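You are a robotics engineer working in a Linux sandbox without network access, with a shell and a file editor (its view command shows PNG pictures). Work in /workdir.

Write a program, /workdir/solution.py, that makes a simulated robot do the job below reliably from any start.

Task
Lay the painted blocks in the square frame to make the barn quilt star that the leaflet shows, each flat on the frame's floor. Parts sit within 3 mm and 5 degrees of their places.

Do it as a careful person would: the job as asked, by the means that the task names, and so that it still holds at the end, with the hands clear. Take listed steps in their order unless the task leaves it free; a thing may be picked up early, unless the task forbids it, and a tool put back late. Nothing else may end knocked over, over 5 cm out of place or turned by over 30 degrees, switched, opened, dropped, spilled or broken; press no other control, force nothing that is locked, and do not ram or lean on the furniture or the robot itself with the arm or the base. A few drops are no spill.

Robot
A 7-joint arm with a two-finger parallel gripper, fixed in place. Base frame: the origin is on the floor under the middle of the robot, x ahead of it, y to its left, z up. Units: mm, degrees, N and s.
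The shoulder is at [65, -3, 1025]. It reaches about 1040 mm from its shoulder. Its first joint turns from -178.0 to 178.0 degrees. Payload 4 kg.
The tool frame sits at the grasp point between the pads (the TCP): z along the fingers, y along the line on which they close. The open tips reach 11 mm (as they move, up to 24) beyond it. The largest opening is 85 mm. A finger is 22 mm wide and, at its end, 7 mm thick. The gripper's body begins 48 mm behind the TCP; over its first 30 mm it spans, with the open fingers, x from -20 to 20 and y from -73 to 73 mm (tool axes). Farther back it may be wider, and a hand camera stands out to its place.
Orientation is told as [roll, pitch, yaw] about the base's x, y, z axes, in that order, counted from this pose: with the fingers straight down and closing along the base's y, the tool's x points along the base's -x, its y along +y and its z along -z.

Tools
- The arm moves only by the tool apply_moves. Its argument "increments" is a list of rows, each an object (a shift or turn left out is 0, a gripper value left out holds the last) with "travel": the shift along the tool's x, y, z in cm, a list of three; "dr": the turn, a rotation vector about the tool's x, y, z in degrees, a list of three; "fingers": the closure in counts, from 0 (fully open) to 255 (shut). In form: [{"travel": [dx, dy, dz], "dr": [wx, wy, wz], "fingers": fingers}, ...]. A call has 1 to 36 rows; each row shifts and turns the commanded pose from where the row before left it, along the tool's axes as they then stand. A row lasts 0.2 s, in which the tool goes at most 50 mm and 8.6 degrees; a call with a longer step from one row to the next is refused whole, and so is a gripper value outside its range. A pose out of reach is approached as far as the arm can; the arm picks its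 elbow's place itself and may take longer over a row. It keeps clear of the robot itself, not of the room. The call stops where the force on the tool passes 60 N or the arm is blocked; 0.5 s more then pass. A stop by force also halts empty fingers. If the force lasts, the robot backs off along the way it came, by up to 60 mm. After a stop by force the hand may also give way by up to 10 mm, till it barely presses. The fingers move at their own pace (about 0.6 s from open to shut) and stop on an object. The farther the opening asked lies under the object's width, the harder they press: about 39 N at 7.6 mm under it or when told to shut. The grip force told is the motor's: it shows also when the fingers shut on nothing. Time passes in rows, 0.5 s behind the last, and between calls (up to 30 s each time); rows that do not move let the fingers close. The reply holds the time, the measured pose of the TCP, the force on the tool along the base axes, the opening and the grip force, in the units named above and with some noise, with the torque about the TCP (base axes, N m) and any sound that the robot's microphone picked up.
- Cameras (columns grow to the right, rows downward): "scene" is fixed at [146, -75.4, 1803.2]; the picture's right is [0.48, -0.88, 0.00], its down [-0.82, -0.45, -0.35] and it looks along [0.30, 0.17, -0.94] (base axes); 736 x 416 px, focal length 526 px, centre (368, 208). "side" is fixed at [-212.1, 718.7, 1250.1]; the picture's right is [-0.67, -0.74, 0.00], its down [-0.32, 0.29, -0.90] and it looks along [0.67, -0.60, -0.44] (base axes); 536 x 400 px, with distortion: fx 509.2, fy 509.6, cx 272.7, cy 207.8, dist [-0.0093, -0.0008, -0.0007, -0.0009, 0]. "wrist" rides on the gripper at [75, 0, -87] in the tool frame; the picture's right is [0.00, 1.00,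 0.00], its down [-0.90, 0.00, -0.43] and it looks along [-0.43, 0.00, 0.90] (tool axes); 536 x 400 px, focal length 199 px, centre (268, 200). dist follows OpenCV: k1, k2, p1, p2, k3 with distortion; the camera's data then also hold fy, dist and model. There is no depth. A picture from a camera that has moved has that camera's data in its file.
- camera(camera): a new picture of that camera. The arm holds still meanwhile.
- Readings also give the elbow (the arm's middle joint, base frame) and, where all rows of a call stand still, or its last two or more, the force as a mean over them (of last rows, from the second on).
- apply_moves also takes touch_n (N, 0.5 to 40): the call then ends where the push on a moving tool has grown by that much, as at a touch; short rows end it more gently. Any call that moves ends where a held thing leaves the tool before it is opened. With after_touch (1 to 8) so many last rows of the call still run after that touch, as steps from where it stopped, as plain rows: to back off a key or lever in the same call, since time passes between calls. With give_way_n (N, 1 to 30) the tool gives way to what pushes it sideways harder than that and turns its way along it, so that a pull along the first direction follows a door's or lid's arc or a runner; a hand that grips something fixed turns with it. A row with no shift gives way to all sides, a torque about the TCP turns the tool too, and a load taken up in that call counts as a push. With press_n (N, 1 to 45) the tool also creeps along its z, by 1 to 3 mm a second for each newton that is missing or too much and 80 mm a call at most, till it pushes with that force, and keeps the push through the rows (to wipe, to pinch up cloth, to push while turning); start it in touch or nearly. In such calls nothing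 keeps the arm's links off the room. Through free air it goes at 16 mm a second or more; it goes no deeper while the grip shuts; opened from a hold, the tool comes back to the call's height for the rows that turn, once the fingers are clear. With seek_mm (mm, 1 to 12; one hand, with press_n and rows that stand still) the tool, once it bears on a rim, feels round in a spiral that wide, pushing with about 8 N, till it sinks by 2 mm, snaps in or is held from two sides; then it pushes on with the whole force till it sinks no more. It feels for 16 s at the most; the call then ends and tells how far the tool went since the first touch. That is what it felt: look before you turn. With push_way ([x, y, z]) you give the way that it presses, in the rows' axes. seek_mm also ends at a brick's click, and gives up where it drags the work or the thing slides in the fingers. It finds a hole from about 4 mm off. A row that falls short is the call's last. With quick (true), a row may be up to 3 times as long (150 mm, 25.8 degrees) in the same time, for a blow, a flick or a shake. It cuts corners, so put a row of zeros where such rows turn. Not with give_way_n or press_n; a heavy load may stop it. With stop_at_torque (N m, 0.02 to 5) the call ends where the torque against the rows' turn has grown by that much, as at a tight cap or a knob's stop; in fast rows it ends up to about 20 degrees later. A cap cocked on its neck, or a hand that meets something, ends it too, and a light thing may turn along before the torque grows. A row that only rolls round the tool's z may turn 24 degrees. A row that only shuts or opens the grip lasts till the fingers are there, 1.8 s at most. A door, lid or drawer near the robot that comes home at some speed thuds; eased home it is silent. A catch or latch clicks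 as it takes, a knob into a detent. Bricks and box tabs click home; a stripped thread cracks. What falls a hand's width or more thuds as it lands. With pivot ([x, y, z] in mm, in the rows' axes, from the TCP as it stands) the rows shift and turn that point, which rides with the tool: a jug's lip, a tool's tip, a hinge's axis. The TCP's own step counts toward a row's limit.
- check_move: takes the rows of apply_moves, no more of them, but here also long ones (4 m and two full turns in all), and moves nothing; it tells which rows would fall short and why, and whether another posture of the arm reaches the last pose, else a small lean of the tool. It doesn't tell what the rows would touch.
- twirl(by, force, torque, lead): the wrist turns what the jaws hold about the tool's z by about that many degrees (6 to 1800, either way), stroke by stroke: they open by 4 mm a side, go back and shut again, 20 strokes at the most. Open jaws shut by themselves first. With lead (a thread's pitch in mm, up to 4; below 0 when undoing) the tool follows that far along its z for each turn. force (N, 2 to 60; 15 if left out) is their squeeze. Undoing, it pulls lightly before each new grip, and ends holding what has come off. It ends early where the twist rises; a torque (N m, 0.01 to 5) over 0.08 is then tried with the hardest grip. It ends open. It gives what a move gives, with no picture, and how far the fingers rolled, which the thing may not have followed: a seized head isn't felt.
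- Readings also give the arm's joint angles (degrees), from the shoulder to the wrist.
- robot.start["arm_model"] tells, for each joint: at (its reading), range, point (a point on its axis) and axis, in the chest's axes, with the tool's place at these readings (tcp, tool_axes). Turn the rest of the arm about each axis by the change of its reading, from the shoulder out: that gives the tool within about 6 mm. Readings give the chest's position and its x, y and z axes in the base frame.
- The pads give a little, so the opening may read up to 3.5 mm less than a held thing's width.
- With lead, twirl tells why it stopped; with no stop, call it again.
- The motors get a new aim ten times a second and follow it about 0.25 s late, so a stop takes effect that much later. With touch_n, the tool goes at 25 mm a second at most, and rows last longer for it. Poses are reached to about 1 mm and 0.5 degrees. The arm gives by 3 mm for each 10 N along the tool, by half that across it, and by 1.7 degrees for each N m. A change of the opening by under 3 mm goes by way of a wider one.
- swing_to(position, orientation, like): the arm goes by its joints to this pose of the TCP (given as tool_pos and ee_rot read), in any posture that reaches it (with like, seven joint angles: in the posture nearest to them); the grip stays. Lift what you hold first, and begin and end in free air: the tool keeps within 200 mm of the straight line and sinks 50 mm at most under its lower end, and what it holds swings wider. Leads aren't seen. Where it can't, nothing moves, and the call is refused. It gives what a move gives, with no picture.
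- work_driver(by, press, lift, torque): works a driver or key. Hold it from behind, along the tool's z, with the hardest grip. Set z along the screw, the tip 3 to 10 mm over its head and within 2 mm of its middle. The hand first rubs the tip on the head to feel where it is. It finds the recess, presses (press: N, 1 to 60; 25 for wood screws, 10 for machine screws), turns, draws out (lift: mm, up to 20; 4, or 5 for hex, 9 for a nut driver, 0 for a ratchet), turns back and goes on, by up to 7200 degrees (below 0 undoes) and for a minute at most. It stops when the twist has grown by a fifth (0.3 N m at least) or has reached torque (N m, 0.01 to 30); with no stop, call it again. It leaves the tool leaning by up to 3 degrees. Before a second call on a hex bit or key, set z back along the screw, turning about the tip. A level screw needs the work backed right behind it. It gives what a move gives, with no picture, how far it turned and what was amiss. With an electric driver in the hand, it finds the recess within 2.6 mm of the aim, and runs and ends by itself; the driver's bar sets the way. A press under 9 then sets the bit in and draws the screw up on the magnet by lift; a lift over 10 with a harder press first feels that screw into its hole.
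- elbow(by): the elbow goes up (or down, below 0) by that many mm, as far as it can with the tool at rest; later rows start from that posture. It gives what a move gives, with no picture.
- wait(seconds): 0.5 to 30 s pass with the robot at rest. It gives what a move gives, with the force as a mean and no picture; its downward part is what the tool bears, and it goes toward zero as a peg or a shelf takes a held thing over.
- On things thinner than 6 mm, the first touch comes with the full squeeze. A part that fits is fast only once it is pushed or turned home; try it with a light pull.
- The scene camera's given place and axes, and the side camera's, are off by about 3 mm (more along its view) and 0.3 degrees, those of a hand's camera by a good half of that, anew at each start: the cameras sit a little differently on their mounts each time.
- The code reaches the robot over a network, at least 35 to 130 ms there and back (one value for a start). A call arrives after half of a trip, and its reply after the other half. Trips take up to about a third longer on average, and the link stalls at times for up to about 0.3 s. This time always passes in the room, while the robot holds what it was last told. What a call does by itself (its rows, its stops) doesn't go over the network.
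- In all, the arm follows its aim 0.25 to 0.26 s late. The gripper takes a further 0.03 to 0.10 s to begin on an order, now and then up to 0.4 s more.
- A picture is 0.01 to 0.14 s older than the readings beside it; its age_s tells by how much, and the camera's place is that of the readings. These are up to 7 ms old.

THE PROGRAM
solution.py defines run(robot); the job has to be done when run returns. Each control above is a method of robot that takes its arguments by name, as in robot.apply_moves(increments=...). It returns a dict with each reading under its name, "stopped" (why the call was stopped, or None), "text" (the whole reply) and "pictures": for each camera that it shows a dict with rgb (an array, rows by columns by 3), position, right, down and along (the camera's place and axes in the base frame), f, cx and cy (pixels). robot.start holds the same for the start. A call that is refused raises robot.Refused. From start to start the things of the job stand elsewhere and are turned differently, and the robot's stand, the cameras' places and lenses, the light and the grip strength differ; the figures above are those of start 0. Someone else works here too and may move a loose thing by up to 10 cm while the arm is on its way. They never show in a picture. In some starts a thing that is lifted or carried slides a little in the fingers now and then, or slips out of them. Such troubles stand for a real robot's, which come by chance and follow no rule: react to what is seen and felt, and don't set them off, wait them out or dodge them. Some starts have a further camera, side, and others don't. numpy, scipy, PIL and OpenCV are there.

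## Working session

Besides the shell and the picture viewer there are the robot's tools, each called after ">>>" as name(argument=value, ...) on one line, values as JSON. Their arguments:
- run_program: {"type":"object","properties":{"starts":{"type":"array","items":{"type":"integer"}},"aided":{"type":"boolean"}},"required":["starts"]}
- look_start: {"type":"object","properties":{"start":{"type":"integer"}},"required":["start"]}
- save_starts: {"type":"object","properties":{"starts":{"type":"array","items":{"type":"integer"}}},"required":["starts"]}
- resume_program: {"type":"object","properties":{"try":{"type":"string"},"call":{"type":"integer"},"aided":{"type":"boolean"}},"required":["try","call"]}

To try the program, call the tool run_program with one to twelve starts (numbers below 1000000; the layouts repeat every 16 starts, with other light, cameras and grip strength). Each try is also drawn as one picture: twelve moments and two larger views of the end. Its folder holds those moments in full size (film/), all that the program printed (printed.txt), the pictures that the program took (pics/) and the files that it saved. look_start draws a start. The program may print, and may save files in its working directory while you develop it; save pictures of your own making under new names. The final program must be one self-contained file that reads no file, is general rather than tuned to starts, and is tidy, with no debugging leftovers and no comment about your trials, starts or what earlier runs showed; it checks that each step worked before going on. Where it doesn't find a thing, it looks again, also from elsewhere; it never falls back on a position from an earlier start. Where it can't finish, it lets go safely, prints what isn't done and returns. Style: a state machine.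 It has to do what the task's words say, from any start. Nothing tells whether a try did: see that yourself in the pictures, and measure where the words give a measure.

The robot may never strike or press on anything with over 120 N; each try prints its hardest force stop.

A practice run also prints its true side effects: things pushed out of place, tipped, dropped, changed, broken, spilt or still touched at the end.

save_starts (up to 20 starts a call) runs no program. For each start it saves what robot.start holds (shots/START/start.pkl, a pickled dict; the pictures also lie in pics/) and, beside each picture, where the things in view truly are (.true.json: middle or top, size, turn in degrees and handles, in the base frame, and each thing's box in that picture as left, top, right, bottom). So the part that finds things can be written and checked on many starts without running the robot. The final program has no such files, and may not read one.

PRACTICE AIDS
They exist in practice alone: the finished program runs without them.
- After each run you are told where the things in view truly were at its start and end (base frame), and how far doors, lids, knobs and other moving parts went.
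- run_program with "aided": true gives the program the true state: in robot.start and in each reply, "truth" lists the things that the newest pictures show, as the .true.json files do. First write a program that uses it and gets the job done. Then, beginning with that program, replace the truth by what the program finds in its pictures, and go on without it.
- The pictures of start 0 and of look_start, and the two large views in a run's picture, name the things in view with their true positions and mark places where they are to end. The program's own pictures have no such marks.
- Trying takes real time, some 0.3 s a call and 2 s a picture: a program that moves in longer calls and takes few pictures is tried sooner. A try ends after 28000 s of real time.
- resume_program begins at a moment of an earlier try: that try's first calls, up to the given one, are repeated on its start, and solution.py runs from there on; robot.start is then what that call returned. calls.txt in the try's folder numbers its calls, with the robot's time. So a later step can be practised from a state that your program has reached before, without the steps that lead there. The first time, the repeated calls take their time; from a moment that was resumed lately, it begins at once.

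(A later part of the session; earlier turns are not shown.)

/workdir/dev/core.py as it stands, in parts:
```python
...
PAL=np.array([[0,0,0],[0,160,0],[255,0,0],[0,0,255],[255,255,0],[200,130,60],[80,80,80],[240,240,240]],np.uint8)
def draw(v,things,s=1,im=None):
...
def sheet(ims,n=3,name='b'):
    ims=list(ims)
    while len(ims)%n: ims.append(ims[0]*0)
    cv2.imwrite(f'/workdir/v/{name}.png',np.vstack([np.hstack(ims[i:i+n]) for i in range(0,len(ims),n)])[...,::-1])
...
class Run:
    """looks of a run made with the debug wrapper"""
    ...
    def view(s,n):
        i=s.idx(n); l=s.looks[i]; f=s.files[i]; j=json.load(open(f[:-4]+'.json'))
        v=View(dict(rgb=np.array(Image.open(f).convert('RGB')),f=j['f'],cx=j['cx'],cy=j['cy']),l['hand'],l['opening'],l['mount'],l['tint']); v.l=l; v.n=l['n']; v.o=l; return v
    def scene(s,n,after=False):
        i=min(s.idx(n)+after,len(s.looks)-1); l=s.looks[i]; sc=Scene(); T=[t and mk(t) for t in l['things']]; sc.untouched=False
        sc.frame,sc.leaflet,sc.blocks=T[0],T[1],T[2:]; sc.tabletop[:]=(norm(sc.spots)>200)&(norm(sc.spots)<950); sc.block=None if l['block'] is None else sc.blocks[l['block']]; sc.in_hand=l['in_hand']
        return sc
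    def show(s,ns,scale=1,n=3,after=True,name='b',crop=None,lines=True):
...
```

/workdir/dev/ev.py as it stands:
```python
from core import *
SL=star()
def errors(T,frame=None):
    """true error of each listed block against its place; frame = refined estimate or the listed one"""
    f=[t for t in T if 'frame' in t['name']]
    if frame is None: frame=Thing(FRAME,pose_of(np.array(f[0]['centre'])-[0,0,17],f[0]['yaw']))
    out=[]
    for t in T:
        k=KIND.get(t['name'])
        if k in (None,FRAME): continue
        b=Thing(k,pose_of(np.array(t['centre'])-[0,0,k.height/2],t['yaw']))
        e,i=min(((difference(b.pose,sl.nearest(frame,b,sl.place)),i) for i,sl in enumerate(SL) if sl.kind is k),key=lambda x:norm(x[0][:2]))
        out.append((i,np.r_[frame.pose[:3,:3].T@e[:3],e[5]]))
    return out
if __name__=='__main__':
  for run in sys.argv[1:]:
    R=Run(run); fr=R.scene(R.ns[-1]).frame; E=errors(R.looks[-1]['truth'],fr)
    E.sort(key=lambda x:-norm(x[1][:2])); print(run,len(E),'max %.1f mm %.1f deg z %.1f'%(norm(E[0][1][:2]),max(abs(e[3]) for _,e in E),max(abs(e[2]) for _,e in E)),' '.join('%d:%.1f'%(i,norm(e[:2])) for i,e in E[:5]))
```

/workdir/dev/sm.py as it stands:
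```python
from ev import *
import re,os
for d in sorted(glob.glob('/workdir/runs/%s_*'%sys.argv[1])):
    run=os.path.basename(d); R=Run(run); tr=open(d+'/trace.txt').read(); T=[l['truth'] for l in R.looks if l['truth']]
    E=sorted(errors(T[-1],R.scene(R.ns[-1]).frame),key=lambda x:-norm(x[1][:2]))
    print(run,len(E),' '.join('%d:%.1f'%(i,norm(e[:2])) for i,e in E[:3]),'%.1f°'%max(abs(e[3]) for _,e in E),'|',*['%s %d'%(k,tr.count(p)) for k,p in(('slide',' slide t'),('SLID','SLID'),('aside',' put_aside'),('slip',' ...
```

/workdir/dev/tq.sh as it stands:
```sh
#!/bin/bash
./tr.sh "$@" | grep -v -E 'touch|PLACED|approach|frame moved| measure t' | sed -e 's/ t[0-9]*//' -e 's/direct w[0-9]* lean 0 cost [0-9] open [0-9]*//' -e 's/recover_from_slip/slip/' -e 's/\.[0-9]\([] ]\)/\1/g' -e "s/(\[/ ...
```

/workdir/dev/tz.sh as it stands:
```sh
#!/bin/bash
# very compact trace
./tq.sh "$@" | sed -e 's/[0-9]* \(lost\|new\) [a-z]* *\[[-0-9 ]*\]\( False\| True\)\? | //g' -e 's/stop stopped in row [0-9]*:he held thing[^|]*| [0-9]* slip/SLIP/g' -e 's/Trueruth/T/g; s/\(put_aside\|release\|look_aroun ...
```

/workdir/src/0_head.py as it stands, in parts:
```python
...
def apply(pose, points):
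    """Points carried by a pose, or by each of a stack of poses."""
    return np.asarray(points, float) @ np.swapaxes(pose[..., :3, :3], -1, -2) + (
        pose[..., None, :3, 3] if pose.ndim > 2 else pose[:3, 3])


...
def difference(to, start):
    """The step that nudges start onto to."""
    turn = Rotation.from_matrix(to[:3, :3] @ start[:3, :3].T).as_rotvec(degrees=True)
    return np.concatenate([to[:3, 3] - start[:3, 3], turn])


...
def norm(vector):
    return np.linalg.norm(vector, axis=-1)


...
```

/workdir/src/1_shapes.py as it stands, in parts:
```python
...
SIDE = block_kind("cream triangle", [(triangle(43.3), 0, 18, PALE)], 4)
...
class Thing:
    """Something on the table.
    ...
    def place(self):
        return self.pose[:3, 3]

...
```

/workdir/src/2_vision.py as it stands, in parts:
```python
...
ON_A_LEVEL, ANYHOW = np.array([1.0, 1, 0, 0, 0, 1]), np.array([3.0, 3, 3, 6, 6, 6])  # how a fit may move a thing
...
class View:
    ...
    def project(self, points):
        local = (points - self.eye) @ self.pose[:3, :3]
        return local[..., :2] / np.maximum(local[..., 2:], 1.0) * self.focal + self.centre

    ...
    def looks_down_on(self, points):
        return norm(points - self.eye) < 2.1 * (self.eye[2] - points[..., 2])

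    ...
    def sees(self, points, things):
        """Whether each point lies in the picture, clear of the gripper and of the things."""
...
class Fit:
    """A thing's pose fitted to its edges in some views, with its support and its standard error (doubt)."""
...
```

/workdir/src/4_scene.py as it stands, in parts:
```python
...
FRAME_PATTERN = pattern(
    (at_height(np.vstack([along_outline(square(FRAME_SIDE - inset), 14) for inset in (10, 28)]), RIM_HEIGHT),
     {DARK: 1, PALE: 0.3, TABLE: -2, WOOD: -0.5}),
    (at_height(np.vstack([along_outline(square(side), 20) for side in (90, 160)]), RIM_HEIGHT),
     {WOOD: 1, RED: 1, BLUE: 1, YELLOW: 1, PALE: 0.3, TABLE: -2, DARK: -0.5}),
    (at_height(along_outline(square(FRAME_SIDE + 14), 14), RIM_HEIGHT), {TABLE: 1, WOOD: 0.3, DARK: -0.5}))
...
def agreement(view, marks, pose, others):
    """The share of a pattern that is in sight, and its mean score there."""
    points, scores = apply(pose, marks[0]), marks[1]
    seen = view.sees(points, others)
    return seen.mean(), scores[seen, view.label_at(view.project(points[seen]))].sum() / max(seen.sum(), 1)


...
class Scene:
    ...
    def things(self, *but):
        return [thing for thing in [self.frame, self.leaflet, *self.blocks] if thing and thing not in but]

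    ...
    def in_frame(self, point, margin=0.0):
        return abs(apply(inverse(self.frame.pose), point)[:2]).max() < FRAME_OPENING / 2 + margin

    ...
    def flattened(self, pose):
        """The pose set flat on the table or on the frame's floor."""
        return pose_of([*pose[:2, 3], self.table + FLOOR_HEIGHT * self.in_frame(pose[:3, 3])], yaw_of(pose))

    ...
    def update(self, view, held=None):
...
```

>>> run_program(starts=[101,103,106,108,110,111,112,115], aided=true)

```text
start 101: the program ran to its end; ended at 1136 s after 657 calls; force stops 0; side effects: none; picture: runs/022_start101/film.png
truly, at the start (base frame, mm): square quilt frame middle [546.0, 90.0, 757.0], turned -88.0 degrees; blue square block middle [558.0, -191.0, 749.0], turned 165.0 degrees; large cream triangle middle [415.0, -272.0, 749.0], turned -118.0 degrees; small red triangle middle [660.0, -86.0, 755.0], turned 139.0 degrees; small red triangle middle [379.0, 56.0, 755.0], turned -122.0 degrees; blue square block middle [366.0, 536.0, 749.0], turned 63.0 degrees; large cream triangle middle [533.0, -101.0, 749.0], turned -90.0 degrees; small red triangle middle [618.0, -270.0, 755.0], turned -105.0 degrees; small red triangle middle [762.0, -206.0, 755.0], turned 150.0 degrees; blue square block middle [380.0, 377.0, 749.0], turned -138.0 degrees; large cream triangle middle [569.0, 388.0, 749.0], turned 2.0 degrees; small red triangle middle [527.0, 268.0, 755.0], turned 104.0 degrees; small red triangle middle [770.0, 487.0, 755.0], turned -138.0 degrees; blue square block middle [383.0, 275.0, 749.0], turned -94.0 degrees; large cream triangle middle [368.0, 144.0, 749.0], turned -176.0 degrees; small red triangle middle [662.0, 352.0,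 755.0], turned 151.0 degrees
truly, at the end (base frame, mm): square quilt frame middle [614.0, 94.0, 757.0], turned -88.0 degrees; blue square block middle [679.0, 164.0, 776.0], turned -177.0 degrees; large cream triangle middle [616.0, 25.0, 776.0], turned 2.0 degrees; small red triangle middle [645.0, 152.0, 782.0], turned -131.0 degrees; small red triangle middle [555.0, 126.0, 782.0], turned -43.0 degrees; blue square block middle [684.0, 28.0, 776.0], turned 2.0 degrees; large cream triangle middle [545.0, 92.0, 776.0], turned 92.0 degrees; small red triangle middle [582.0, 35.0, 782.0], turned 47.0 degrees; small red triangle middle [648.0, 38.0, 782.0], turned 137.0 degrees; blue square block middle [548.0, 24.0, 776.0], turned -178.0 degrees; large cream triangle middle [611.0, 163.0, 776.0], turned -178.0 degrees; small red triangle middle [579.0, 150.0, 782.0], turned 138.0 degrees; small red triangle middle [673.0, 64.0, 782.0], turned 137.0 degrees; blue square block middle [543.0, 160.0, 776.0], turned -88.0 degrees; large cream triangle middle [682.0, 97.0, 776.0], turned 92.0 degrees; small red triangle middle [557.0, 58.0, 782.0], turned -132.0 degrees
The star is laid.

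start 103: the program ran to its end; ended at 1261 s after 721 calls; force stops 0; side effects: none; picture: runs/022_start103/film.png
truly, at the start (base frame, mm): square quilt frame middle [445.0, 16.0, 757.0], turned -178.0 degrees; blue square block middle [718.0, -338.0, 749.0], turned 61.0 degrees; large cream triangle middle [297.0, -405.0, 749.0], turned 77.0 degrees; small red triangle middle [402.0, -345.0, 755.0], turned -124.0 degrees; small red triangle middle [309.0, -295.0, 755.0], turned -136.0 degrees; blue square block middle [526.0, 406.0, 749.0], turned -33.0 degrees; large cream triangle middle [425.0, -457.0, 749.0], turned 29.0 degrees; small red triangle middle [361.0, -178.0, 755.0], turned 48.0 degrees; small red triangle middle [275.0, -89.0, 755.0], turned 48.0 degrees; blue square block middle [388.0, 266.0, 749.0], turned 21.0 degrees; large cream triangle middle [289.0, 151.0, 749.0], turned -95.0 degrees; small red triangle middle [480.0, 270.0, 755.0], turned -96.0 degrees; small red triangle middle [480.0, 189.0, 755.0], turned -120.0 degrees; blue square block middle [333.0, 375.0, 749.0], turned -30.0 degrees; large cream triangle middle [576.0, 183.0, 749.0], turned 166.0 degrees; small red triangle middle [673.0, 335.0, 755.0], turned 40.0 degrees
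truly, at the end (base frame, mm): square quilt frame middle [445.0, 16.0, 757.0], turned -178.0 degrees; blue square block middle [516.0, -49.0, 776.0], turned 92.0 degrees; large cream triangle middle [447.0, -52.0, 776.0], turned -178.0 degrees; small red triangle middle [389.0, -20.0, 782.0], turned -132.0 degrees; small red triangle middle [410.0, 73.0, 782.0], turned 137.0 degrees; blue square block middle [379.0, -54.0, 776.0], turned -88.0 degrees; large cream triangle middle [376.0, 14.0, 776.0], turned -88.0 degrees; small red triangle middle [476.0, 74.0, 782.0], turned -133.0 degrees; small red triangle middle [500.0, 51.0, 782.0], turned 47.0 degrees; blue square block middle [510.0, 86.0, 776.0], turned 4.0 degrees; large cream triangle middle [514.0, 19.0, 776.0], turned 92.0 degrees; small red triangle middle [480.0, -39.0, 782.0], turned -43.0 degrees; small red triangle middle [504.0, -16.0, 782.0], turned 137.0 degrees; blue square block middle [375.0, 82.0, 776.0], turned -88.0 degrees; large cream triangle middle [442.0, 85.0, 776.0], turned 2.0 degrees; small red triangle middle [387.0, 48.0, 782.0], turned -43.0 degrees
The star is laid.

start 106: the program ran to its end; ended at 1145 s after 645 calls; force stops 0; side effects: none; picture: runs/022_start106/film.png
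truly, at the start (base frame, mm): square quilt frame middle [372.0, 427.0, 757.0], turned -125.0 degrees; blue square block middle [540.0, 333.0, 749.0], turned 53.0 degrees; large cream triangle middle [596.0, 166.0, 749.0], turned 71.0 degrees; small red triangle middle [611.0, 287.0, 755.0], turned -123.0 degrees; small red triangle middle [304.0, 254.0, 755.0], turned -44.0 degrees; blue square block middle [13.0, 457.0, 749.0], turned -138.0 degrees; large cream triangle middle [516.0, 26.0, 749.0], turned 18.0 degrees; small red triangle middle [669.0, 105.0, 755.0], turned -132.0 degrees; small red triangle middle [488.0, 268.0, 755.0], turned 165.0 degrees; blue square block middle [223.0, 305.0, 749.0], turned -95.0 degrees; large cream triangle middle [297.0, 620.0, 749.0], turned 70.0 degrees; small red triangle middle [257.0, 826.0, 755.0], turned 106.0 degrees; small red triangle middle [231.0, 560.0, 755.0], turned 115.0 degrees; blue square block middle [-37.0, 734.0, 749.0], turned 178.0 degrees; large cream triangle middle [63.0, 590.0, 749.0], turned 113.0 degrees; small red triangle middle [213.0, 658.0, 755.0], turned 56.0 degrees
truly, at the end (base frame, mm): square quilt frame middle [372.0, 427.0, 757.0], turned -125.0 degrees; blue square block middle [355.0, 521.0, 776.0], turned 55.0 degrees; large cream triangle middle [316.0, 466.0, 776.0], turned -125.0 degrees; small red triangle middle [306.0, 433.0, 782.0], turned -170.0 degrees; small red triangle middle [377.0, 493.0, 782.0], turned 101.0 degrees; blue square block middle [388.0, 332.0, 776.0], turned -125.0 degrees; large cream triangle middle [428.0, 388.0, 776.0], turned 55.0 degrees; small red triangle middle [438.0, 422.0, 782.0], turned 10.0 degrees; small red triangle middle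 [312.0, 399.0, 782.0], turned 9.0 degrees; blue square block middle [277.0, 410.0, 776.0], turned -125.0 degrees; large cream triangle middle [410.0, 483.0, 776.0], turned 145.0 degrees; small red triangle middle [431.0, 453.0, 782.0], turned -169.0 degrees; small red triangle middle [345.0, 487.0, 782.0], turned -80.0 degrees; blue square block middle [466.0, 443.0, 776.0], turned 145.0 degrees; large cream triangle middle [333.0, 370.0, 776.0], turned -35.0 degrees; small red triangle middle [399.0, 366.0, 782.0], turned 100.0 degrees
The star is laid.

start 108: the program ran to its end; ended at 4457 s after 2805 calls; force stops 0; side effects: none; picture: runs/022_start108/film.png
truly, at the start (base frame, mm): square quilt frame middle [504.0, 58.0, 757.0], turned -97.0 degrees; blue square block middle [313.0, -273.0, 749.0], turned 106.0 degrees; large cream triangle middle [548.0, -131.0, 749.0], turned 157.0 degrees; small red triangle middle [461.0, -396.0, 755.0], turned -165.0 degrees; small red triangle middle [500.0, -252.0, 755.0], turned 76.0 degrees; blue square block middle [388.0, 472.0, 749.0], turned -151.0 degrees; large cream triangle middle [418.0, -203.0, 749.0], turned -106.0 degrees; small red triangle middle [633.0, -136.0, 755.0], turned 89.0 degrees; small red triangle middle [580.0, -264.0, 755.0], turned -160.0 degrees; blue square block middle [317.0, -37.0, 749.0], turned 71.0 degrees; large cream triangle middle [531.0, 493.0, 749.0], turned -45.0 degrees; small red triangle middle [519.0, 361.0, 755.0], turned -75.0 degrees; small red triangle middle [445.0, 366.0, 755.0], turned 58.0 degrees; blue square block middle [309.0, 229.0, 749.0], turned -51.0 degrees; large cream triangle middle [424.0, 241.0, 749.0], turned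 -87.0 degrees; small red triangle middle [586.0, 266.0, 755.0], turned -41.0 degrees
truly, at the end (base frame, mm): square quilt frame middle [504.0, 58.0, 757.0], turned -97.0 degrees; blue square block middle [579.0, 118.0, 776.0], turned 173.0 degrees; large cream triangle middle [513.0, 126.0, 776.0], turned 173.0 degrees; small red triangle middle [557.0, 19.0, 782.0], turned 128.0 degrees; small red triangle middle [544.0, 111.0, 782.0], turned -141.0 degrees; blue square block middle [563.0, -17.0, 776.0], turned 83.0 degrees; large cream triangle middle [435.0, 67.0, 776.0], turned -97.0 degrees; small red triangle middle [442.0, 31.0, 782.0], turned -141.0 degrees; small red triangle middle [462.0, 6.0, 782.0], turned 38.0 degrees; blue square block middle [428.0, -1.0, 776.0], turned 83.0 degrees; large cream triangle middle [572.0, 51.0, 776.0], turned 83.0 degrees; small red triangle middle [449.0, 99.0, 782.0], turned -52.0 degrees; small red triangle middle [529.0, -2.0, 782.0], turned -52.0 degrees; blue square block middle [445.0, 134.0, 776.0], turned -7.0 degrees; large cream triangle middle [380.0, -239.0, 749.0], turned -60.0 degrees; small red triangle middle [477.0, 119.0, 782.0], turned 128.0 degrees
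Not finished (too many tries to reach a block). Not in place: 1 x cream triangle, 1 x centre block.

start 110: the program ran to its end; ended at 1376 s after 770 calls; force stops 0; side effects: none; picture: runs/022_start110/film.png
truly, at the start (base frame, mm): square quilt frame middle [439.0, 53.0, 757.0], turned -178.0 degrees; blue square block middle [398.0, -383.0, 749.0], turned 22.0 degrees; large cream triangle middle [329.0, -153.0, 749.0], turned 46.0 degrees; small red triangle middle [574.0, -220.0, 755.0], turned 105.0 degrees; small red triangle middle [308.0, -289.0, 755.0], turned -3.0 degrees; blue square block middle [347.0, 418.0, 749.0], turned -141.0 degrees; large cream triangle middle [617.0, -90.0, 749.0], turned -63.0 degrees; small red triangle middle [553.0, -308.0, 755.0], turned 133.0 degrees; small red triangle middle [423.0, -295.0, 755.0], turned -37.0 degrees; blue square block middle [636.0, 478.0, 749.0], turned -37.0 degrees; large cream triangle middle [398.0, 579.0, 749.0], turned -15.0 degrees; small red triangle middle [546.0, 490.0, 755.0], turned -75.0 degrees; small red triangle middle [522.0, 371.0, 755.0], turned 6.0 degrees; blue square block middle [301.0, 263.0, 749.0], turned -79.0 degrees; large cream triangle middle [452.0, 330.0, 749.0], turned 92.0 degrees; small red triangle middle [466.0, 476.0, 755.0], turned -115.0 degrees
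truly, at the end (base frame, mm): square quilt frame middle [439.0, 53.0, 757.0], turned -178.0 degrees; blue square block middle [374.0, -18.0, 776.0], turned 92.0 degrees; large cream triangle middle [507.0, 55.0, 776.0], turned 92.0 degrees; small red triangle middle [495.0, 89.0, 782.0], turned 47.0 degrees; small red triangle middle [497.0, 21.0, 782.0], turned -43.0 degrees; blue square block middle [369.0, 119.0, 776.0], turned -178.0 degrees; large cream triangle middle [437.0, 121.0, 776.0], turned -178.0 degrees; small red triangle middle [384.0, 17.0, 782.0], turned -133.0 degrees; small red triangle middle [403.0, 109.0, 782.0], turned 137.0 degrees; blue square block middle [510.0, -13.0, 776.0], turned -88.0 degrees; large cream triangle middle [441.0, -16.0, 776.0], turned 2.0 degrees; small red triangle middle [475.0, -3.0, 782.0], turned -43.0 degrees; small red triangle middle [470.0, 111.0, 782.0], turned -134.0 degrees; blue square block middle [505.0, 123.0, 776.0], turned -88.0 degrees; large cream triangle middle [371.0, 50.0, 776.0], turned -88.0 degrees; small red triangle middle [407.0, -4.0, 782.0], turned 49.0 degrees
The star is laid.

start 111: the program ran to its end; ended at 1463 s after 808 calls; force stops 0; side effects: none; picture: runs/022_start111/film.png
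truly, at the start (base frame, mm): square quilt frame middle [363.0, 392.0, 757.0], turned 57.0 degrees; blue square block middle [542.0, 44.0, 749.0], turned -49.0 degrees; large cream triangle middle [673.0, 127.0, 749.0], turned -21.0 degrees; small red triangle middle [780.0, 166.0, 755.0], turned -102.0 degrees; small red triangle middle [601.0, 301.0, 755.0], turned -121.0 degrees; blue square block middle [-10.0, 507.0, 749.0], turned 153.0 degrees; large cream triangle middle [472.0, 204.0, 749.0], turned -34.0 degrees; small red triangle middle [681.0, 340.0, 755.0], turned -16.0 degrees; small red triangle middle [552.0, 225.0, 755.0], turned -19.0 degrees; blue square block middle [103.0, 482.0, 749.0], turned 6.0 degrees; large cream triangle middle [87.0, 614.0, 749.0], turned -52.0 degrees; small red triangle middle [191.0, 753.0, 755.0], turned -112.0 degrees; small red triangle middle [330.0, 607.0, 755.0], turned -167.0 degrees; blue square block middle [211.0, 485.0, 749.0], turned -56.0 degrees; large cream triangle middle [209.0, 288.0, 749.0], turned -28.0 degrees; small red triangle middle [199.0, 648.0, 755.0], turned -41.0 degrees
truly, at the end (base frame, mm): square quilt frame middle [356.0, 398.0, 757.0], turned 59.0 degrees; blue square block middle [379.0, 305.0, 776.0], turned -30.0 degrees; large cream triangle middle [321.0, 340.0, 776.0], turned -31.0 degrees; small red triangle middle [388.0, 339.0, 782.0], turned 104.0 degrees; small red triangle middle [413.0, 429.0, 782.0], turned -166.0 degrees; blue square block middle [449.0, 421.0, 776.0], turned 149.0 degrees; large cream triangle middle [297.0, 432.0, 776.0], turned -120.0 degrees; small red triangle middle [355.0, 332.0, 782.0], turned -76.0 degrees; small red triangle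 middle [290.0, 397.0, 782.0], turned -166.0 degrees; blue square block middle [262.0, 374.0, 776.0], turned -31.0 degrees; large cream triangle middle [414.0, 362.0, 776.0], turned 59.0 degrees; small red triangle middle [422.0, 396.0, 782.0], turned 14.0 degrees; small red triangle middle [325.0, 455.0, 782.0], turned -76.0 degrees; blue square block middle [332.0, 491.0, 776.0], turned -31.0 degrees; large cream triangle middle [391.0, 456.0, 776.0], turned 149.0 degrees; small red triangle middle [298.0, 367.0, 782.0], turned 14.0 degrees
The star is laid.

start 112: the program ran to its end; ended at 911 s after 553 calls; force stops 0; side effects: none; picture: runs/022_start112/film.png
truly, at the start (base frame, mm): square quilt frame middle [528.0, 100.0, 757.0], turned -90.0 degrees; blue square block middle [360.0, -274.0, 749.0], turned 125.0 degrees; large cream triangle middle [524.0, -271.0, 749.0], turned 81.0 degrees; small red triangle middle [661.0, -210.0, 755.0], turned -26.0 degrees; small red triangle middle [597.0, -111.0, 755.0], turned -40.0 degrees; blue square block middle [372.0, 150.0, 749.0], turned 142.0 degrees; large cream triangle middle [485.0, -72.0, 749.0], turned -57.0 degrees; small red triangle middle [675.0, -102.0, 755.0], turned -79.0 degrees; small red triangle middle [330.0, 68.0, 755.0], turned 137.0 degrees; blue square block middle [337.0, 488.0, 749.0], turned 54.0 degrees; large cream triangle middle [593.0, 275.0, 749.0], turned 116.0 degrees; small red triangle middle [616.0, 372.0, 755.0], turned 136.0 degrees; small red triangle middle [527.0, 438.0, 755.0], turned -58.0 degrees; blue square block middle [387.0, 316.0, 749.0], turned -71.0 degrees; large cream triangle middle [473.0, 314.0, 749.0], turned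 62.0 degrees; small red triangle middle [697.0, 402.0, 755.0], turned -171.0 degrees
truly, at the end (base frame, mm): square quilt frame middle [528.0, 100.0, 757.0], turned -90.0 degrees; blue square block middle [460.0, 32.0, 776.0], turned 180.0 degrees; large cream triangle middle [459.0, 100.0, 776.0], turned -90.0 degrees; small red triangle middle [471.0, 66.0, 782.0], turned -136.0 degrees; small red triangle middle [584.0, 133.0, 782.0], turned 44.0 degrees; blue square block middle [596.0, 168.0, 776.0], turned 90.0 degrees; large cream triangle middle [596.0, 99.0, 776.0], turned 90.0 degrees; small red triangle middle [494.0, 157.0, 782.0], turned 135.0 degrees; small red triangle middle [561.0, 157.0, 782.0], turned -135.0 degrees; blue square block middle [596.0, 32.0, 776.0], turned 0.0 degrees; large cream triangle middle [529.0, 168.0, 776.0], turned 180.0 degrees; small red triangle middle [470.0, 133.0, 782.0], turned -45.0 degrees; small red triangle middle [495.0, 44.0, 782.0], turned 46.0 degrees; blue square block middle [460.0, 168.0, 776.0], turned -90.0 degrees; large cream triangle middle [528.0, 32.0, 776.0], turned 0.0 degrees; small red triangle middle [562.0, 42.0, 782.0], turned -44.0 degrees
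The star is laid.

start 115: the program ran to its end; ended at 1468 s after 772 calls; force stops 0; side effects: none; picture: runs/022_start115/film.png
truly, at the start (base frame, mm): square quilt frame middle [441.0, 443.0, 757.0], turned 134.0 degrees; blue square block middle [527.0, 37.0, 749.0], turned -59.0 degrees; large cream triangle middle [720.0, 146.0, 749.0], turned 177.0 degrees; small red triangle middle [723.0, 280.0, 755.0], turned 67.0 degrees; small red triangle middle [651.0, 332.0, 755.0], turned -86.0 degrees; blue square block middle [72.0, 564.0, 749.0], turned 80.0 degrees; large cream triangle middle [622.0, 85.0, 749.0], turned 42.0 degrees; small red triangle middle [866.0, 336.0, 755.0], turned -67.0 degrees; small red triangle middle [552.0, 302.0, 755.0], turned 98.0 degrees; blue square block middle [122.0, 480.0, 749.0], turned -60.0 degrees; large cream triangle middle [347.0, 724.0, 749.0], turned -54.0 degrees; small red triangle middle [171.0, 402.0, 755.0], turned 168.0 degrees; small red triangle middle [202.0, 699.0, 755.0], turned -6.0 degrees; blue square block middle [238.0, 336.0, 749.0], turned -89.0 degrees; large cream triangle middle [216.0, 506.0, 749.0], turned 167.0 degrees; small red triangle middle [122.0, 626.0, 755.0], turned 170.0 degrees
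truly, at the end (base frame, mm): square quilt frame middle [441.0, 443.0, 757.0], turned 134.0 degrees; blue square block middle [537.0, 441.0, 776.0], turned -46.0 degrees; large cream triangle middle [391.0, 396.0, 776.0], turned -46.0 degrees; small red triangle middle [376.0, 428.0, 782.0], turned -1.0 degrees; small red triangle middle [424.0, 507.0, 782.0], turned -91.0 degrees; blue square block middle [438.0, 347.0, 776.0], turned 44.0 degrees; large cream triangle middle [393.0, 493.0, 776.0], turned -136.0 degrees; small red triangle middle [510.0, 484.0, 800.0], turned -157.0 degrees; small red triangle middle [505.0, 424.0, 782.0], turned 179.0 degrees; blue square block middle [345.0, 445.0, 776.0], turned -136.0 degrees; large cream triangle middle [488.0, 394.0, 776.0], turned 44.0 degrees; small red triangle middle [375.0, 462.0, 782.0], turned 179.0 degrees; small red triangle middle [422.0, 380.0, 782.0], turned -91.0 degrees; blue square block middle [443.0, 540.0, 776.0], turned -136.0 degrees; large cream triangle middle [490.0, 491.0, 776.0], turned 134.0 degrees; small red triangle middle [456.0, 379.0, 782.0], turned 89.0 degrees
Not finished (too many searches for the frame). Not in place: 1 x red triangle.
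```

```bash
cd /workdir/dev; python sm.py 022
```

```text
022_start101 15 16:2.0 15:1.8 13:1.7 179.8° | slide 2 SLID 1 aside 3 slip 4 ins 20 exam 6 meas 4 lost 3 new 7 | 1414
022_start103 15 16:1.9 4:1.4 3:1.3 179.9° | slide 1 SLID 5 aside 7 slip 5 ins 19 exam 7 meas 2 lost 5 new 11 | 1559
022_start106 15 11:1.8 2:1.2 16:1.2 1.3° | slide 3 aside 4 slip 3 ins 17 exam 4 meas 5 lost 3 new 5 | 1483
022_start108 15 6:257.1 10:2.6 14:1.8 53.2° | slide 11 SLID 8 aside 75 slip 14 ins 41 exam 18 meas 23 lost 12 new 25 | 5315
022_start110 15 7:1.6 3:1.4 2:1.3 180.0° | slide 3 SLID 2 aside 4 slip 7 ins 19 exam 8 meas 8 lost 8 new 15 | 1753
022_start111 15 15:1.9 14:1.7 7:1.2 0.9° | slide 4 SLID 1 aside 3 slip 7 ins 19 exam 10 meas 6 lost 6 new 14 | 1784
022_start112 15 12:1.7 15:1.3 6:1.3 1.1° | slide 1 aside 2 slip 2 ins 19 exam 2 meas 3 lost 2 new 2 | 1131
022_start115 15 16:26.3 11:2.6 15:2.2 179.7° | slide 2 SLID 1 aside 5 slip 5 ins 16 exam 8 meas 4 lost 10 new 13 | 1791
```

```bash
cd /workdir/dev; cat > ty.sh <<'E'
#!/bin/bash
./tz.sh "$@" | grep -v "^[0-9]* release | [0-9]* grasp slot [0-9]* [^|]*| $" | sed -e 's/[0-9]* put_aside | [0-9]* release/aside/; s/[0-9]* look_around | [0-9]* examine | //; s/ | [0-9]* slip//; s/grasp slot/g/; s/lean /L/; s/cost /c/; s/measured \([0-9]*\) worst/M\1/' | cut -c1-330
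E
chmod +x ty.sh; ./ty.sh 022_start108 | tail -n +2 | head -42 | cut -c1-250
```

```text
44 INJECT slot 0 [425 94 844] in frame | 70 found [420 92 781 18] T [421, 92, 782], 18) | 72 g 0 ASIDE w44 L0 c0 | 
80 put_aside | 82 SLID [1 0 3 -0 2 0] | 84 release | 90 g 0  | 
144 INJECT slot 2 [395 -189 820]  | 162 found [392 -175 758 34] T [393, -176, 759], 35) | 164 g 2  | 
aside | 206 g 3  | 
234 SLIP | 259 found [516 92 776 0] T [516, 92, 776], 0) | 261 g 4  | 
315 INJECT slot 6 [469 -76 859]  | 341 found [478 -93 749 0] T [479, -94, 749], 0) | 343 g 6  | 
352 SLIP | 377 found [509 -86 749 0] T [509, -87, 749], 0) | 379 g 6 direct w43 L7 c4 | 
391 SLID [2 -0 0 -0 0 -0] | aside | 408 M6 1:[-0 0 0] 3:[0 -0 -0] 2:[-0 -0 0] | 410 g 6 direct w43 L7 c4 | 
462 INJECT slot 8 [493 47 870] in frame | 488 found [505 59 785 0] T | 496 M9 8:[1 -1 -3] 1:[-0 0 0] 7:[0 -0 -0] | 496 slide cent [505 59 767 169 0] | 
506 g 9  | 
541 release | 553 M11 4:[0 -2 -0] 9:[1 -1 -0] 5:[-1 0 0] | 553 slide crea [435 65 767 -96 0] | 
563 g 11  | 
572 SLIP | 589 found [493 -175 755 0] T [494, -175, 755], 0) | 597 M11 4:[0 -2 -0] 9:[1 -1 -0] 8:[-0 0 -1] | 599 g 11  | 
628 INJECT slot 12 [504 -175 831]  | 646 found [556 -194 754 90] T [557, -194, 755], 90) | 648 g 12  | 
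732 SLID [0 1 -0 0 0 -3] | aside | 748 M12 4:[0 -2 -0] 9:[1 -1 -0] 11:[-1 1 0] | 748 make_room crea [495 -10 764 -7 1] | 750 g 5 ASIDE w30 L0 c0 | 
aside | 767 make_room crea [435 66 764 -96 0] | 773 g 5 ASIDE w42 L23 c26 | 
775 miss | 778 examine | 786 found [451 97 782 0] T [451, 98, 782], 0) | 786 make_room crea [435 67 764 -96 0] | 790 g 5 ASIDE w42 L23 c26 | 
799 SLID [1 -1 -0 0 0 0] | aside | 808 make_room crea [436 66 764 -96 0] | 810 g 5 ASIDE w58 L0 c3 | 
aside | 827 make_room crea [496 -10 764 -6 0] | 829 g 5 ASIDE w30 L0 c2 | 
aside | 845 make_room crea [496 -10 764 -6 0] | 847 g 5 ASIDE w44 L0 c0 | 
855 put_aside | 857 SLID [1 0 -2 -0 0 -0] | 859 release | 865 g 5 ASIDE w43 L0 c0 | 
aside | 882 g 5 ASIDE w43 L0 c0 | 
aside | 906 M7 4:[0 -2 -0] 9:[2 0 -2] 7:[1 -0 0] | 906 slide crea [514 125 767 173 0] | 
922 M7 9:[1 0 -1] 7:[1 -0 0] 4:[0 -0 -0] | 924 g 5  | 
961 release | 973 M9 9:[2 0 -1] 5:[1 0 -0] 6:[1 -0 -2] | 975 g 8  | 
1011 release | 1023 M11 9:[1 0 -0] 6:[1 -0 -2] 7:[1 -0 0] | 1025 g 11  | 
1037 SLID [1 -0 0 0 -0 1] | aside | 1048 g 11  | 
1062 release | 1074 M11 9:[1 0 -1] 6:[1 -0 -2] 7:[1 -0 -0] | 1074 make_room crea [435 67 764 -96 0] | 1076 g 5 ASIDE w30 L0 c0 | 
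aside | 1091 make_room crea [435 68 764 -96 0] | 1093 g 5 ASIDE w58 L0 c3 | 
1101 put_aside | 1102 SLIP | 1119 found [441 257 754 89] T | 1119 make_room crea [434 67 764 -96 0] | 1121 g 5 ASIDE w44 L0 c0 | 
aside | 1138 g 5 ASIDE w43 L0 c0 | 
aside | 1161 M8 9:[2 0 -0] 6:[1 -0 -2] 7:[1 -0 0] | 1163 g 5  | 
1173 SLID [2 -0 0 0 0 0] | aside | 1181 slide red [476 121 767 127 0] | 
1191 g 5 direct w43 L7 c4 | 
aside | 1298 g 11  | 
1344 release | 1356 M13 4:[0 -1 -0] 7:[1 -0 -0] 10:[0 1 -0] | 1358 g 13  | 
aside | 1417 examine | 1425 found [398 286 755 0] T | 1427 g 15  | 
aside | 1466 examine | 1474 found [539 -194 755 0] T [540, -195, 755], 0) | 1476 g 16  | 
1489 release | 1501 M16 10:[0 1 -0] 4:[0 -1 -0] 8:[-1 0 0] | 1501 make_room crea [495 -10 764 -7 0] | 1503 g 6 ASIDE w44 L0 c0 | 
aside | 1520 g 6 ASIDE w43 L0 c0 | 
aside | 1546 M15 5:[-0 1 0] 12:[-1 1 -0] 13:[-1 -1 -0] | 1546 slide red [462 4 767 38 0] | 
1562 M15 5:[0 1 0]? 13:[-1 -1 -0] 4:[1 -1 -0] | 1562 examine | 1570 found [435 66 776 0] T [435, 67, 776], 0) | 1570 slide red [530 -4 767 -51 0] | 
```

```bash
cd /workdir/dev; cat > y4.py <<'E'
from core import *
R=Run(sys.argv[1])
for a in sys.argv[2:]:
    n=int(a); ns=[x for x in R.ns if x<=n][-4:]; V=[R.view(k) for k in ns]; sc=R.scene(ns[-1]); sc.update(V[-1])
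    for b in sc.blocks:
        if b.kind is SIDE and sc.in_frame(b.place):
            o=sc.things(b); free=Fit(b,V,o,ANYHOW,(4,2,1.5)); flat=Fit(Thing(b.kind,sc.flattened(b.pose)),V,o,2*ON_A_LEVEL,(4,2,1.5))
            t=min(V[-1].l['truth'],key=lambda t:norm(np.array(t['centre'])-b.middle))
            print(n,b.place.round(0),'flat %.2f free %.2f'%(flat.support,free.support),difference(free.pose,flat.pose).round(1),'err',(flat.pose[:2,3]-t['centre'][:2]).round(1))
R.show(ns[:2],scale=2.2,n=2,crop=(130,20,410,280),lines=False)
E
python y4.py 022_start108 1074 1501 748
```

```text
1074 [496.  -9. 767.] flat 0.68 free 0.97 [-0.4 -0.5 -1.5  0.8  0.   0.3] err [0.3 0.4]
1074 [571.  51. 767.] flat 0.62 free 0.97 [ 0.1 -0.4 -1.5  0.2  0.7 -0. ] err [-0.6 -0.3]
1074 [512. 126. 767.] flat 0.77 free 0.96 [-0.4  0.3 -1.4 -0.3 -0.1  0.2] err [ 0.8 -0. ]
1074 [435.  68. 767.] flat 0.72 free 0.99 [-0.2 -0.2 -2.7 -0.1 -0.1 -0.1] err [-0.7  0. ]
1501 [495. -11. 767.] flat 0.76 free 0.99 [-0.1 -0.3 -2.5 -0.3  0.1  0.2] err [-0.5  0.1]
1501 [572.  51. 767.] flat 0.83 free 0.96 [ 0.  -0.  -1.8 -0.  -0.6  0.1] err [-0.3 -0.3]
1501 [513. 126. 767.] flat 0.91 free 0.94 [-0.   0.1 -1.7  0.5  0.6  0.1] err [-0.2  0.4]
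1501 [435.  66. 767.] flat 0.71 free 0.99 [ 0.  -0.2 -2.3 -0.2 -1.1  0. ] err [ 0.2 -0.2]
748 [435.  67. 767.] flat 0.54 free 0.98 [ 0.1 -0.3 -2.5  0.1 -0.9 -0.2] err [-1.   0.1]
748 [572.  52. 767.] flat 0.84 free 0.97 [ 0.2 -0.4 -1.3 -0.1  0.2  0. ] err [-0.7 -0.2]
748 [513. 126. 767.] flat 0.80 free 0.96 [-0.3  0.1 -1.4 -0.6 -0.   0.4] err [ 0.6 -0.1]
748 [495. -11. 767.] flat 0.62 free 0.96 [ 0.   0.5 -2.8  1.  -0.2  0. ] err [-0.5 -0.7]
```

View /workdir/v/b.png

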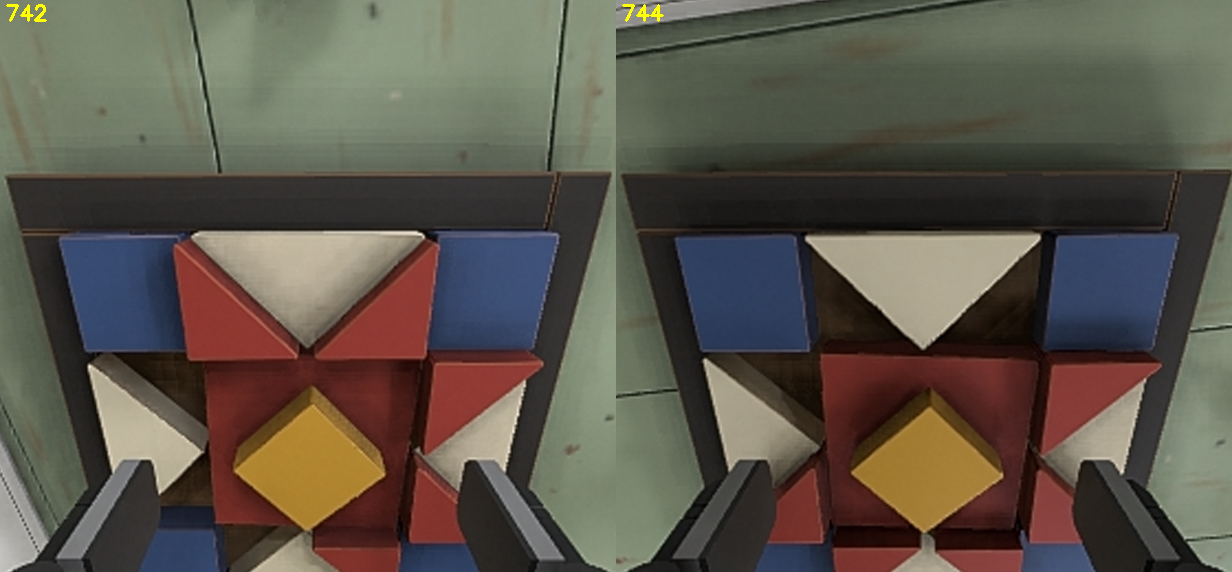

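```bash
cd /workdir/dev; ./ty.sh 022_start108 | tail -n +44 | cut -c1-170 | awk 'NR<=16 || NR>60' | head -24; echo; ./ty.sh 022_start115 | tail -8 | cut -c1-520; grep "frame moved" ../runs/022_start115/trace.txt
```

```text
1586 M15 13:[0 3 0] 10:[0 1 -0] 4:[0 -1 -0] | 1586 slide red [527 -0 767 -51 0] | 
1596 g 6  | 
1615 release | 1627 M16 12:[-1 1 0] 6:[-1 0 0] 10:[0 1 -0] | 1627 slide red [461 4 767 38 0] | 
1637 g 8  | 
1650 release | 1662 M16 10:[0 1 -0] 4:[0 -1 -0] 5:[0 1 0] | 1662 make_room crea [495 -10 764 -6 0] | 1664 g 6 ASIDE w44 L0 c0 | 
aside | 1682 g 6 ASIDE w43 L0 c0 | 
1690 put_aside | 1692 SLID [2 -0 0 0 0 -0] | 1694 release | 1706 M15 13:[-2 -1 -0] 5:[0 1 0] 12:[-1 0 -0] | 1706 slide red [531 -4 767 -52 0] | 
1722 M15 12:[-1 0 -0] 10:[0 1 -0] 4:[0 -1 -0] | 1722 slide red [462 4 767 38 0] | 
1738 M15 10:[0 1 -0] 11:[-0 1 0] 4:[0 -1 0] | 1738 slide red [464 5 767 38 0] | 
1754 M15 12:[-0 1 0] 10:[0 1 -0] 4:[0 -1 -0] | 1756 g 6 ASIDE w43 L0 c0 | 
aside | 1773 g 6 ASIDE w43 L7 c4 | 
aside | 1791 g 6 ASIDE w43 L7 c4 | 
aside | 1809 g 6 ASIDE w43 L0 c0 | 
aside | 1828 g 6 ASIDE w43 L7 c4 | 
aside | 1847 g 6 ASIDE w43 L7 c4 | 
aside | 1864 g 6 ASIDE w43 L15 c8 | 
aside | 2737 g 6 ASIDE w43 L23 c12 | 
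aside | 2754 g 6 ASIDE w43 L0 c0 | 
aside | 2771 g 6 ASIDE w43 L31 c16 | 
aside | 2788 g 6 ASIDE w61 L0 c12 | 
aside | 2804 give_up | 2805 end real 5315 | 

519 release | 531 M15 7:[1 0 1] 10:[-1 -0 -0] 5:[-1 0 -0] | 531 slide crea [487 395 766 44 0] | 
547 M15 10:[-1 -0 -0] 6:[-1 0 0] 14:[0 -1 0] | 549 g 15 ASIDE w30 L90 c47 | 
aside | 568 examine | 576 found [173 543 754 0] T [174, 543, 755], 180) | 578 g 15  | 
588 INJECT slot 15 [383 469 858] in frame | 614 found [387 449 812 44] T [387, 450, 813], 136) | 616 g 15 ASIDE w30 L0 c2 | 
aside | 634 g 15  | 
aside | 672 g 16  | 
680 INJECT slot 16 [515 441 863] in frame | 706 found [510 483 799 89] T [510, 484, 800], 90) | 708 g 16 ASIDE w58 L39 c26 | 
710 miss | 713 examine | 721 found [509 484 799 89] T [510, 484, 800], 90) | 723 look_around | 723 regain_frame | 727 look_around | 727 regain_frame | 731 look_around | 731 regain_frame | 735 look_around | 735 regain_frame | 739 look_around | 739 regain_frame | 743 look_around | 743 regain_frame | 747 look_around | 747 regain_fr
```

```bash
cd /workdir/dev; cat > y5.py <<'E'
from core import *
R=Run('022_start115'); v=R.view(723); sc=R.scene(723); f=sc.frame
inside=[b for b in sc.blocks if sc.in_frame(b.place,20)]; others=sc.things(f,*inside)
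print(agreement(v,FRAME_PATTERN,f.pose,others),v.looks_down_on(f.place),v.eye-f.place, f.place)
fit=Fit(f,[v],sc.things(f),[4,4,0,0,0,2],(6,3,1.5)); print(fit.support,fit.doubt)
im=draw(v,sc.things()); P=apply(f.pose,FRAME_PATTERN[0]); L=PAL[v.labels].copy()
for p,s in zip(v.project(P),v.sees(P,others)):
    if s: cv2.circle(L,tuple(np.rint(p).astype(int).tolist()),2,(255,0,255),-1)
sheet([im,L],2)
E
python y5.py; grep -A3 "^708 " ../runs/022_start115/trace.txt | cut -c1-250
```

```text
(np.float64(0.7458333333333333), np.float64(0.37653631284916195)) True [128.57 -97.68 117.24] [440.64 443.47 739.81]
0.9487179487179487 [0.19 0.44 0.   0.   0.   0.22 0.21]
708 grasp t1275 slot 16 ASIDE w58 lean 39 cost 26 open 70 [-6.0 81.1 -68.1 68.9 11.9 51.2 85.7]
710    stop stopped in row 6: the force on the tool changed by as much as was asked; the commanded pos [518.6, 464.9, 803.3] [0.5, 0.2, 0.9]
710 miss t1279
713 examine t1282 red  [503.5 498.6 799.4 23.3 89.9]
```

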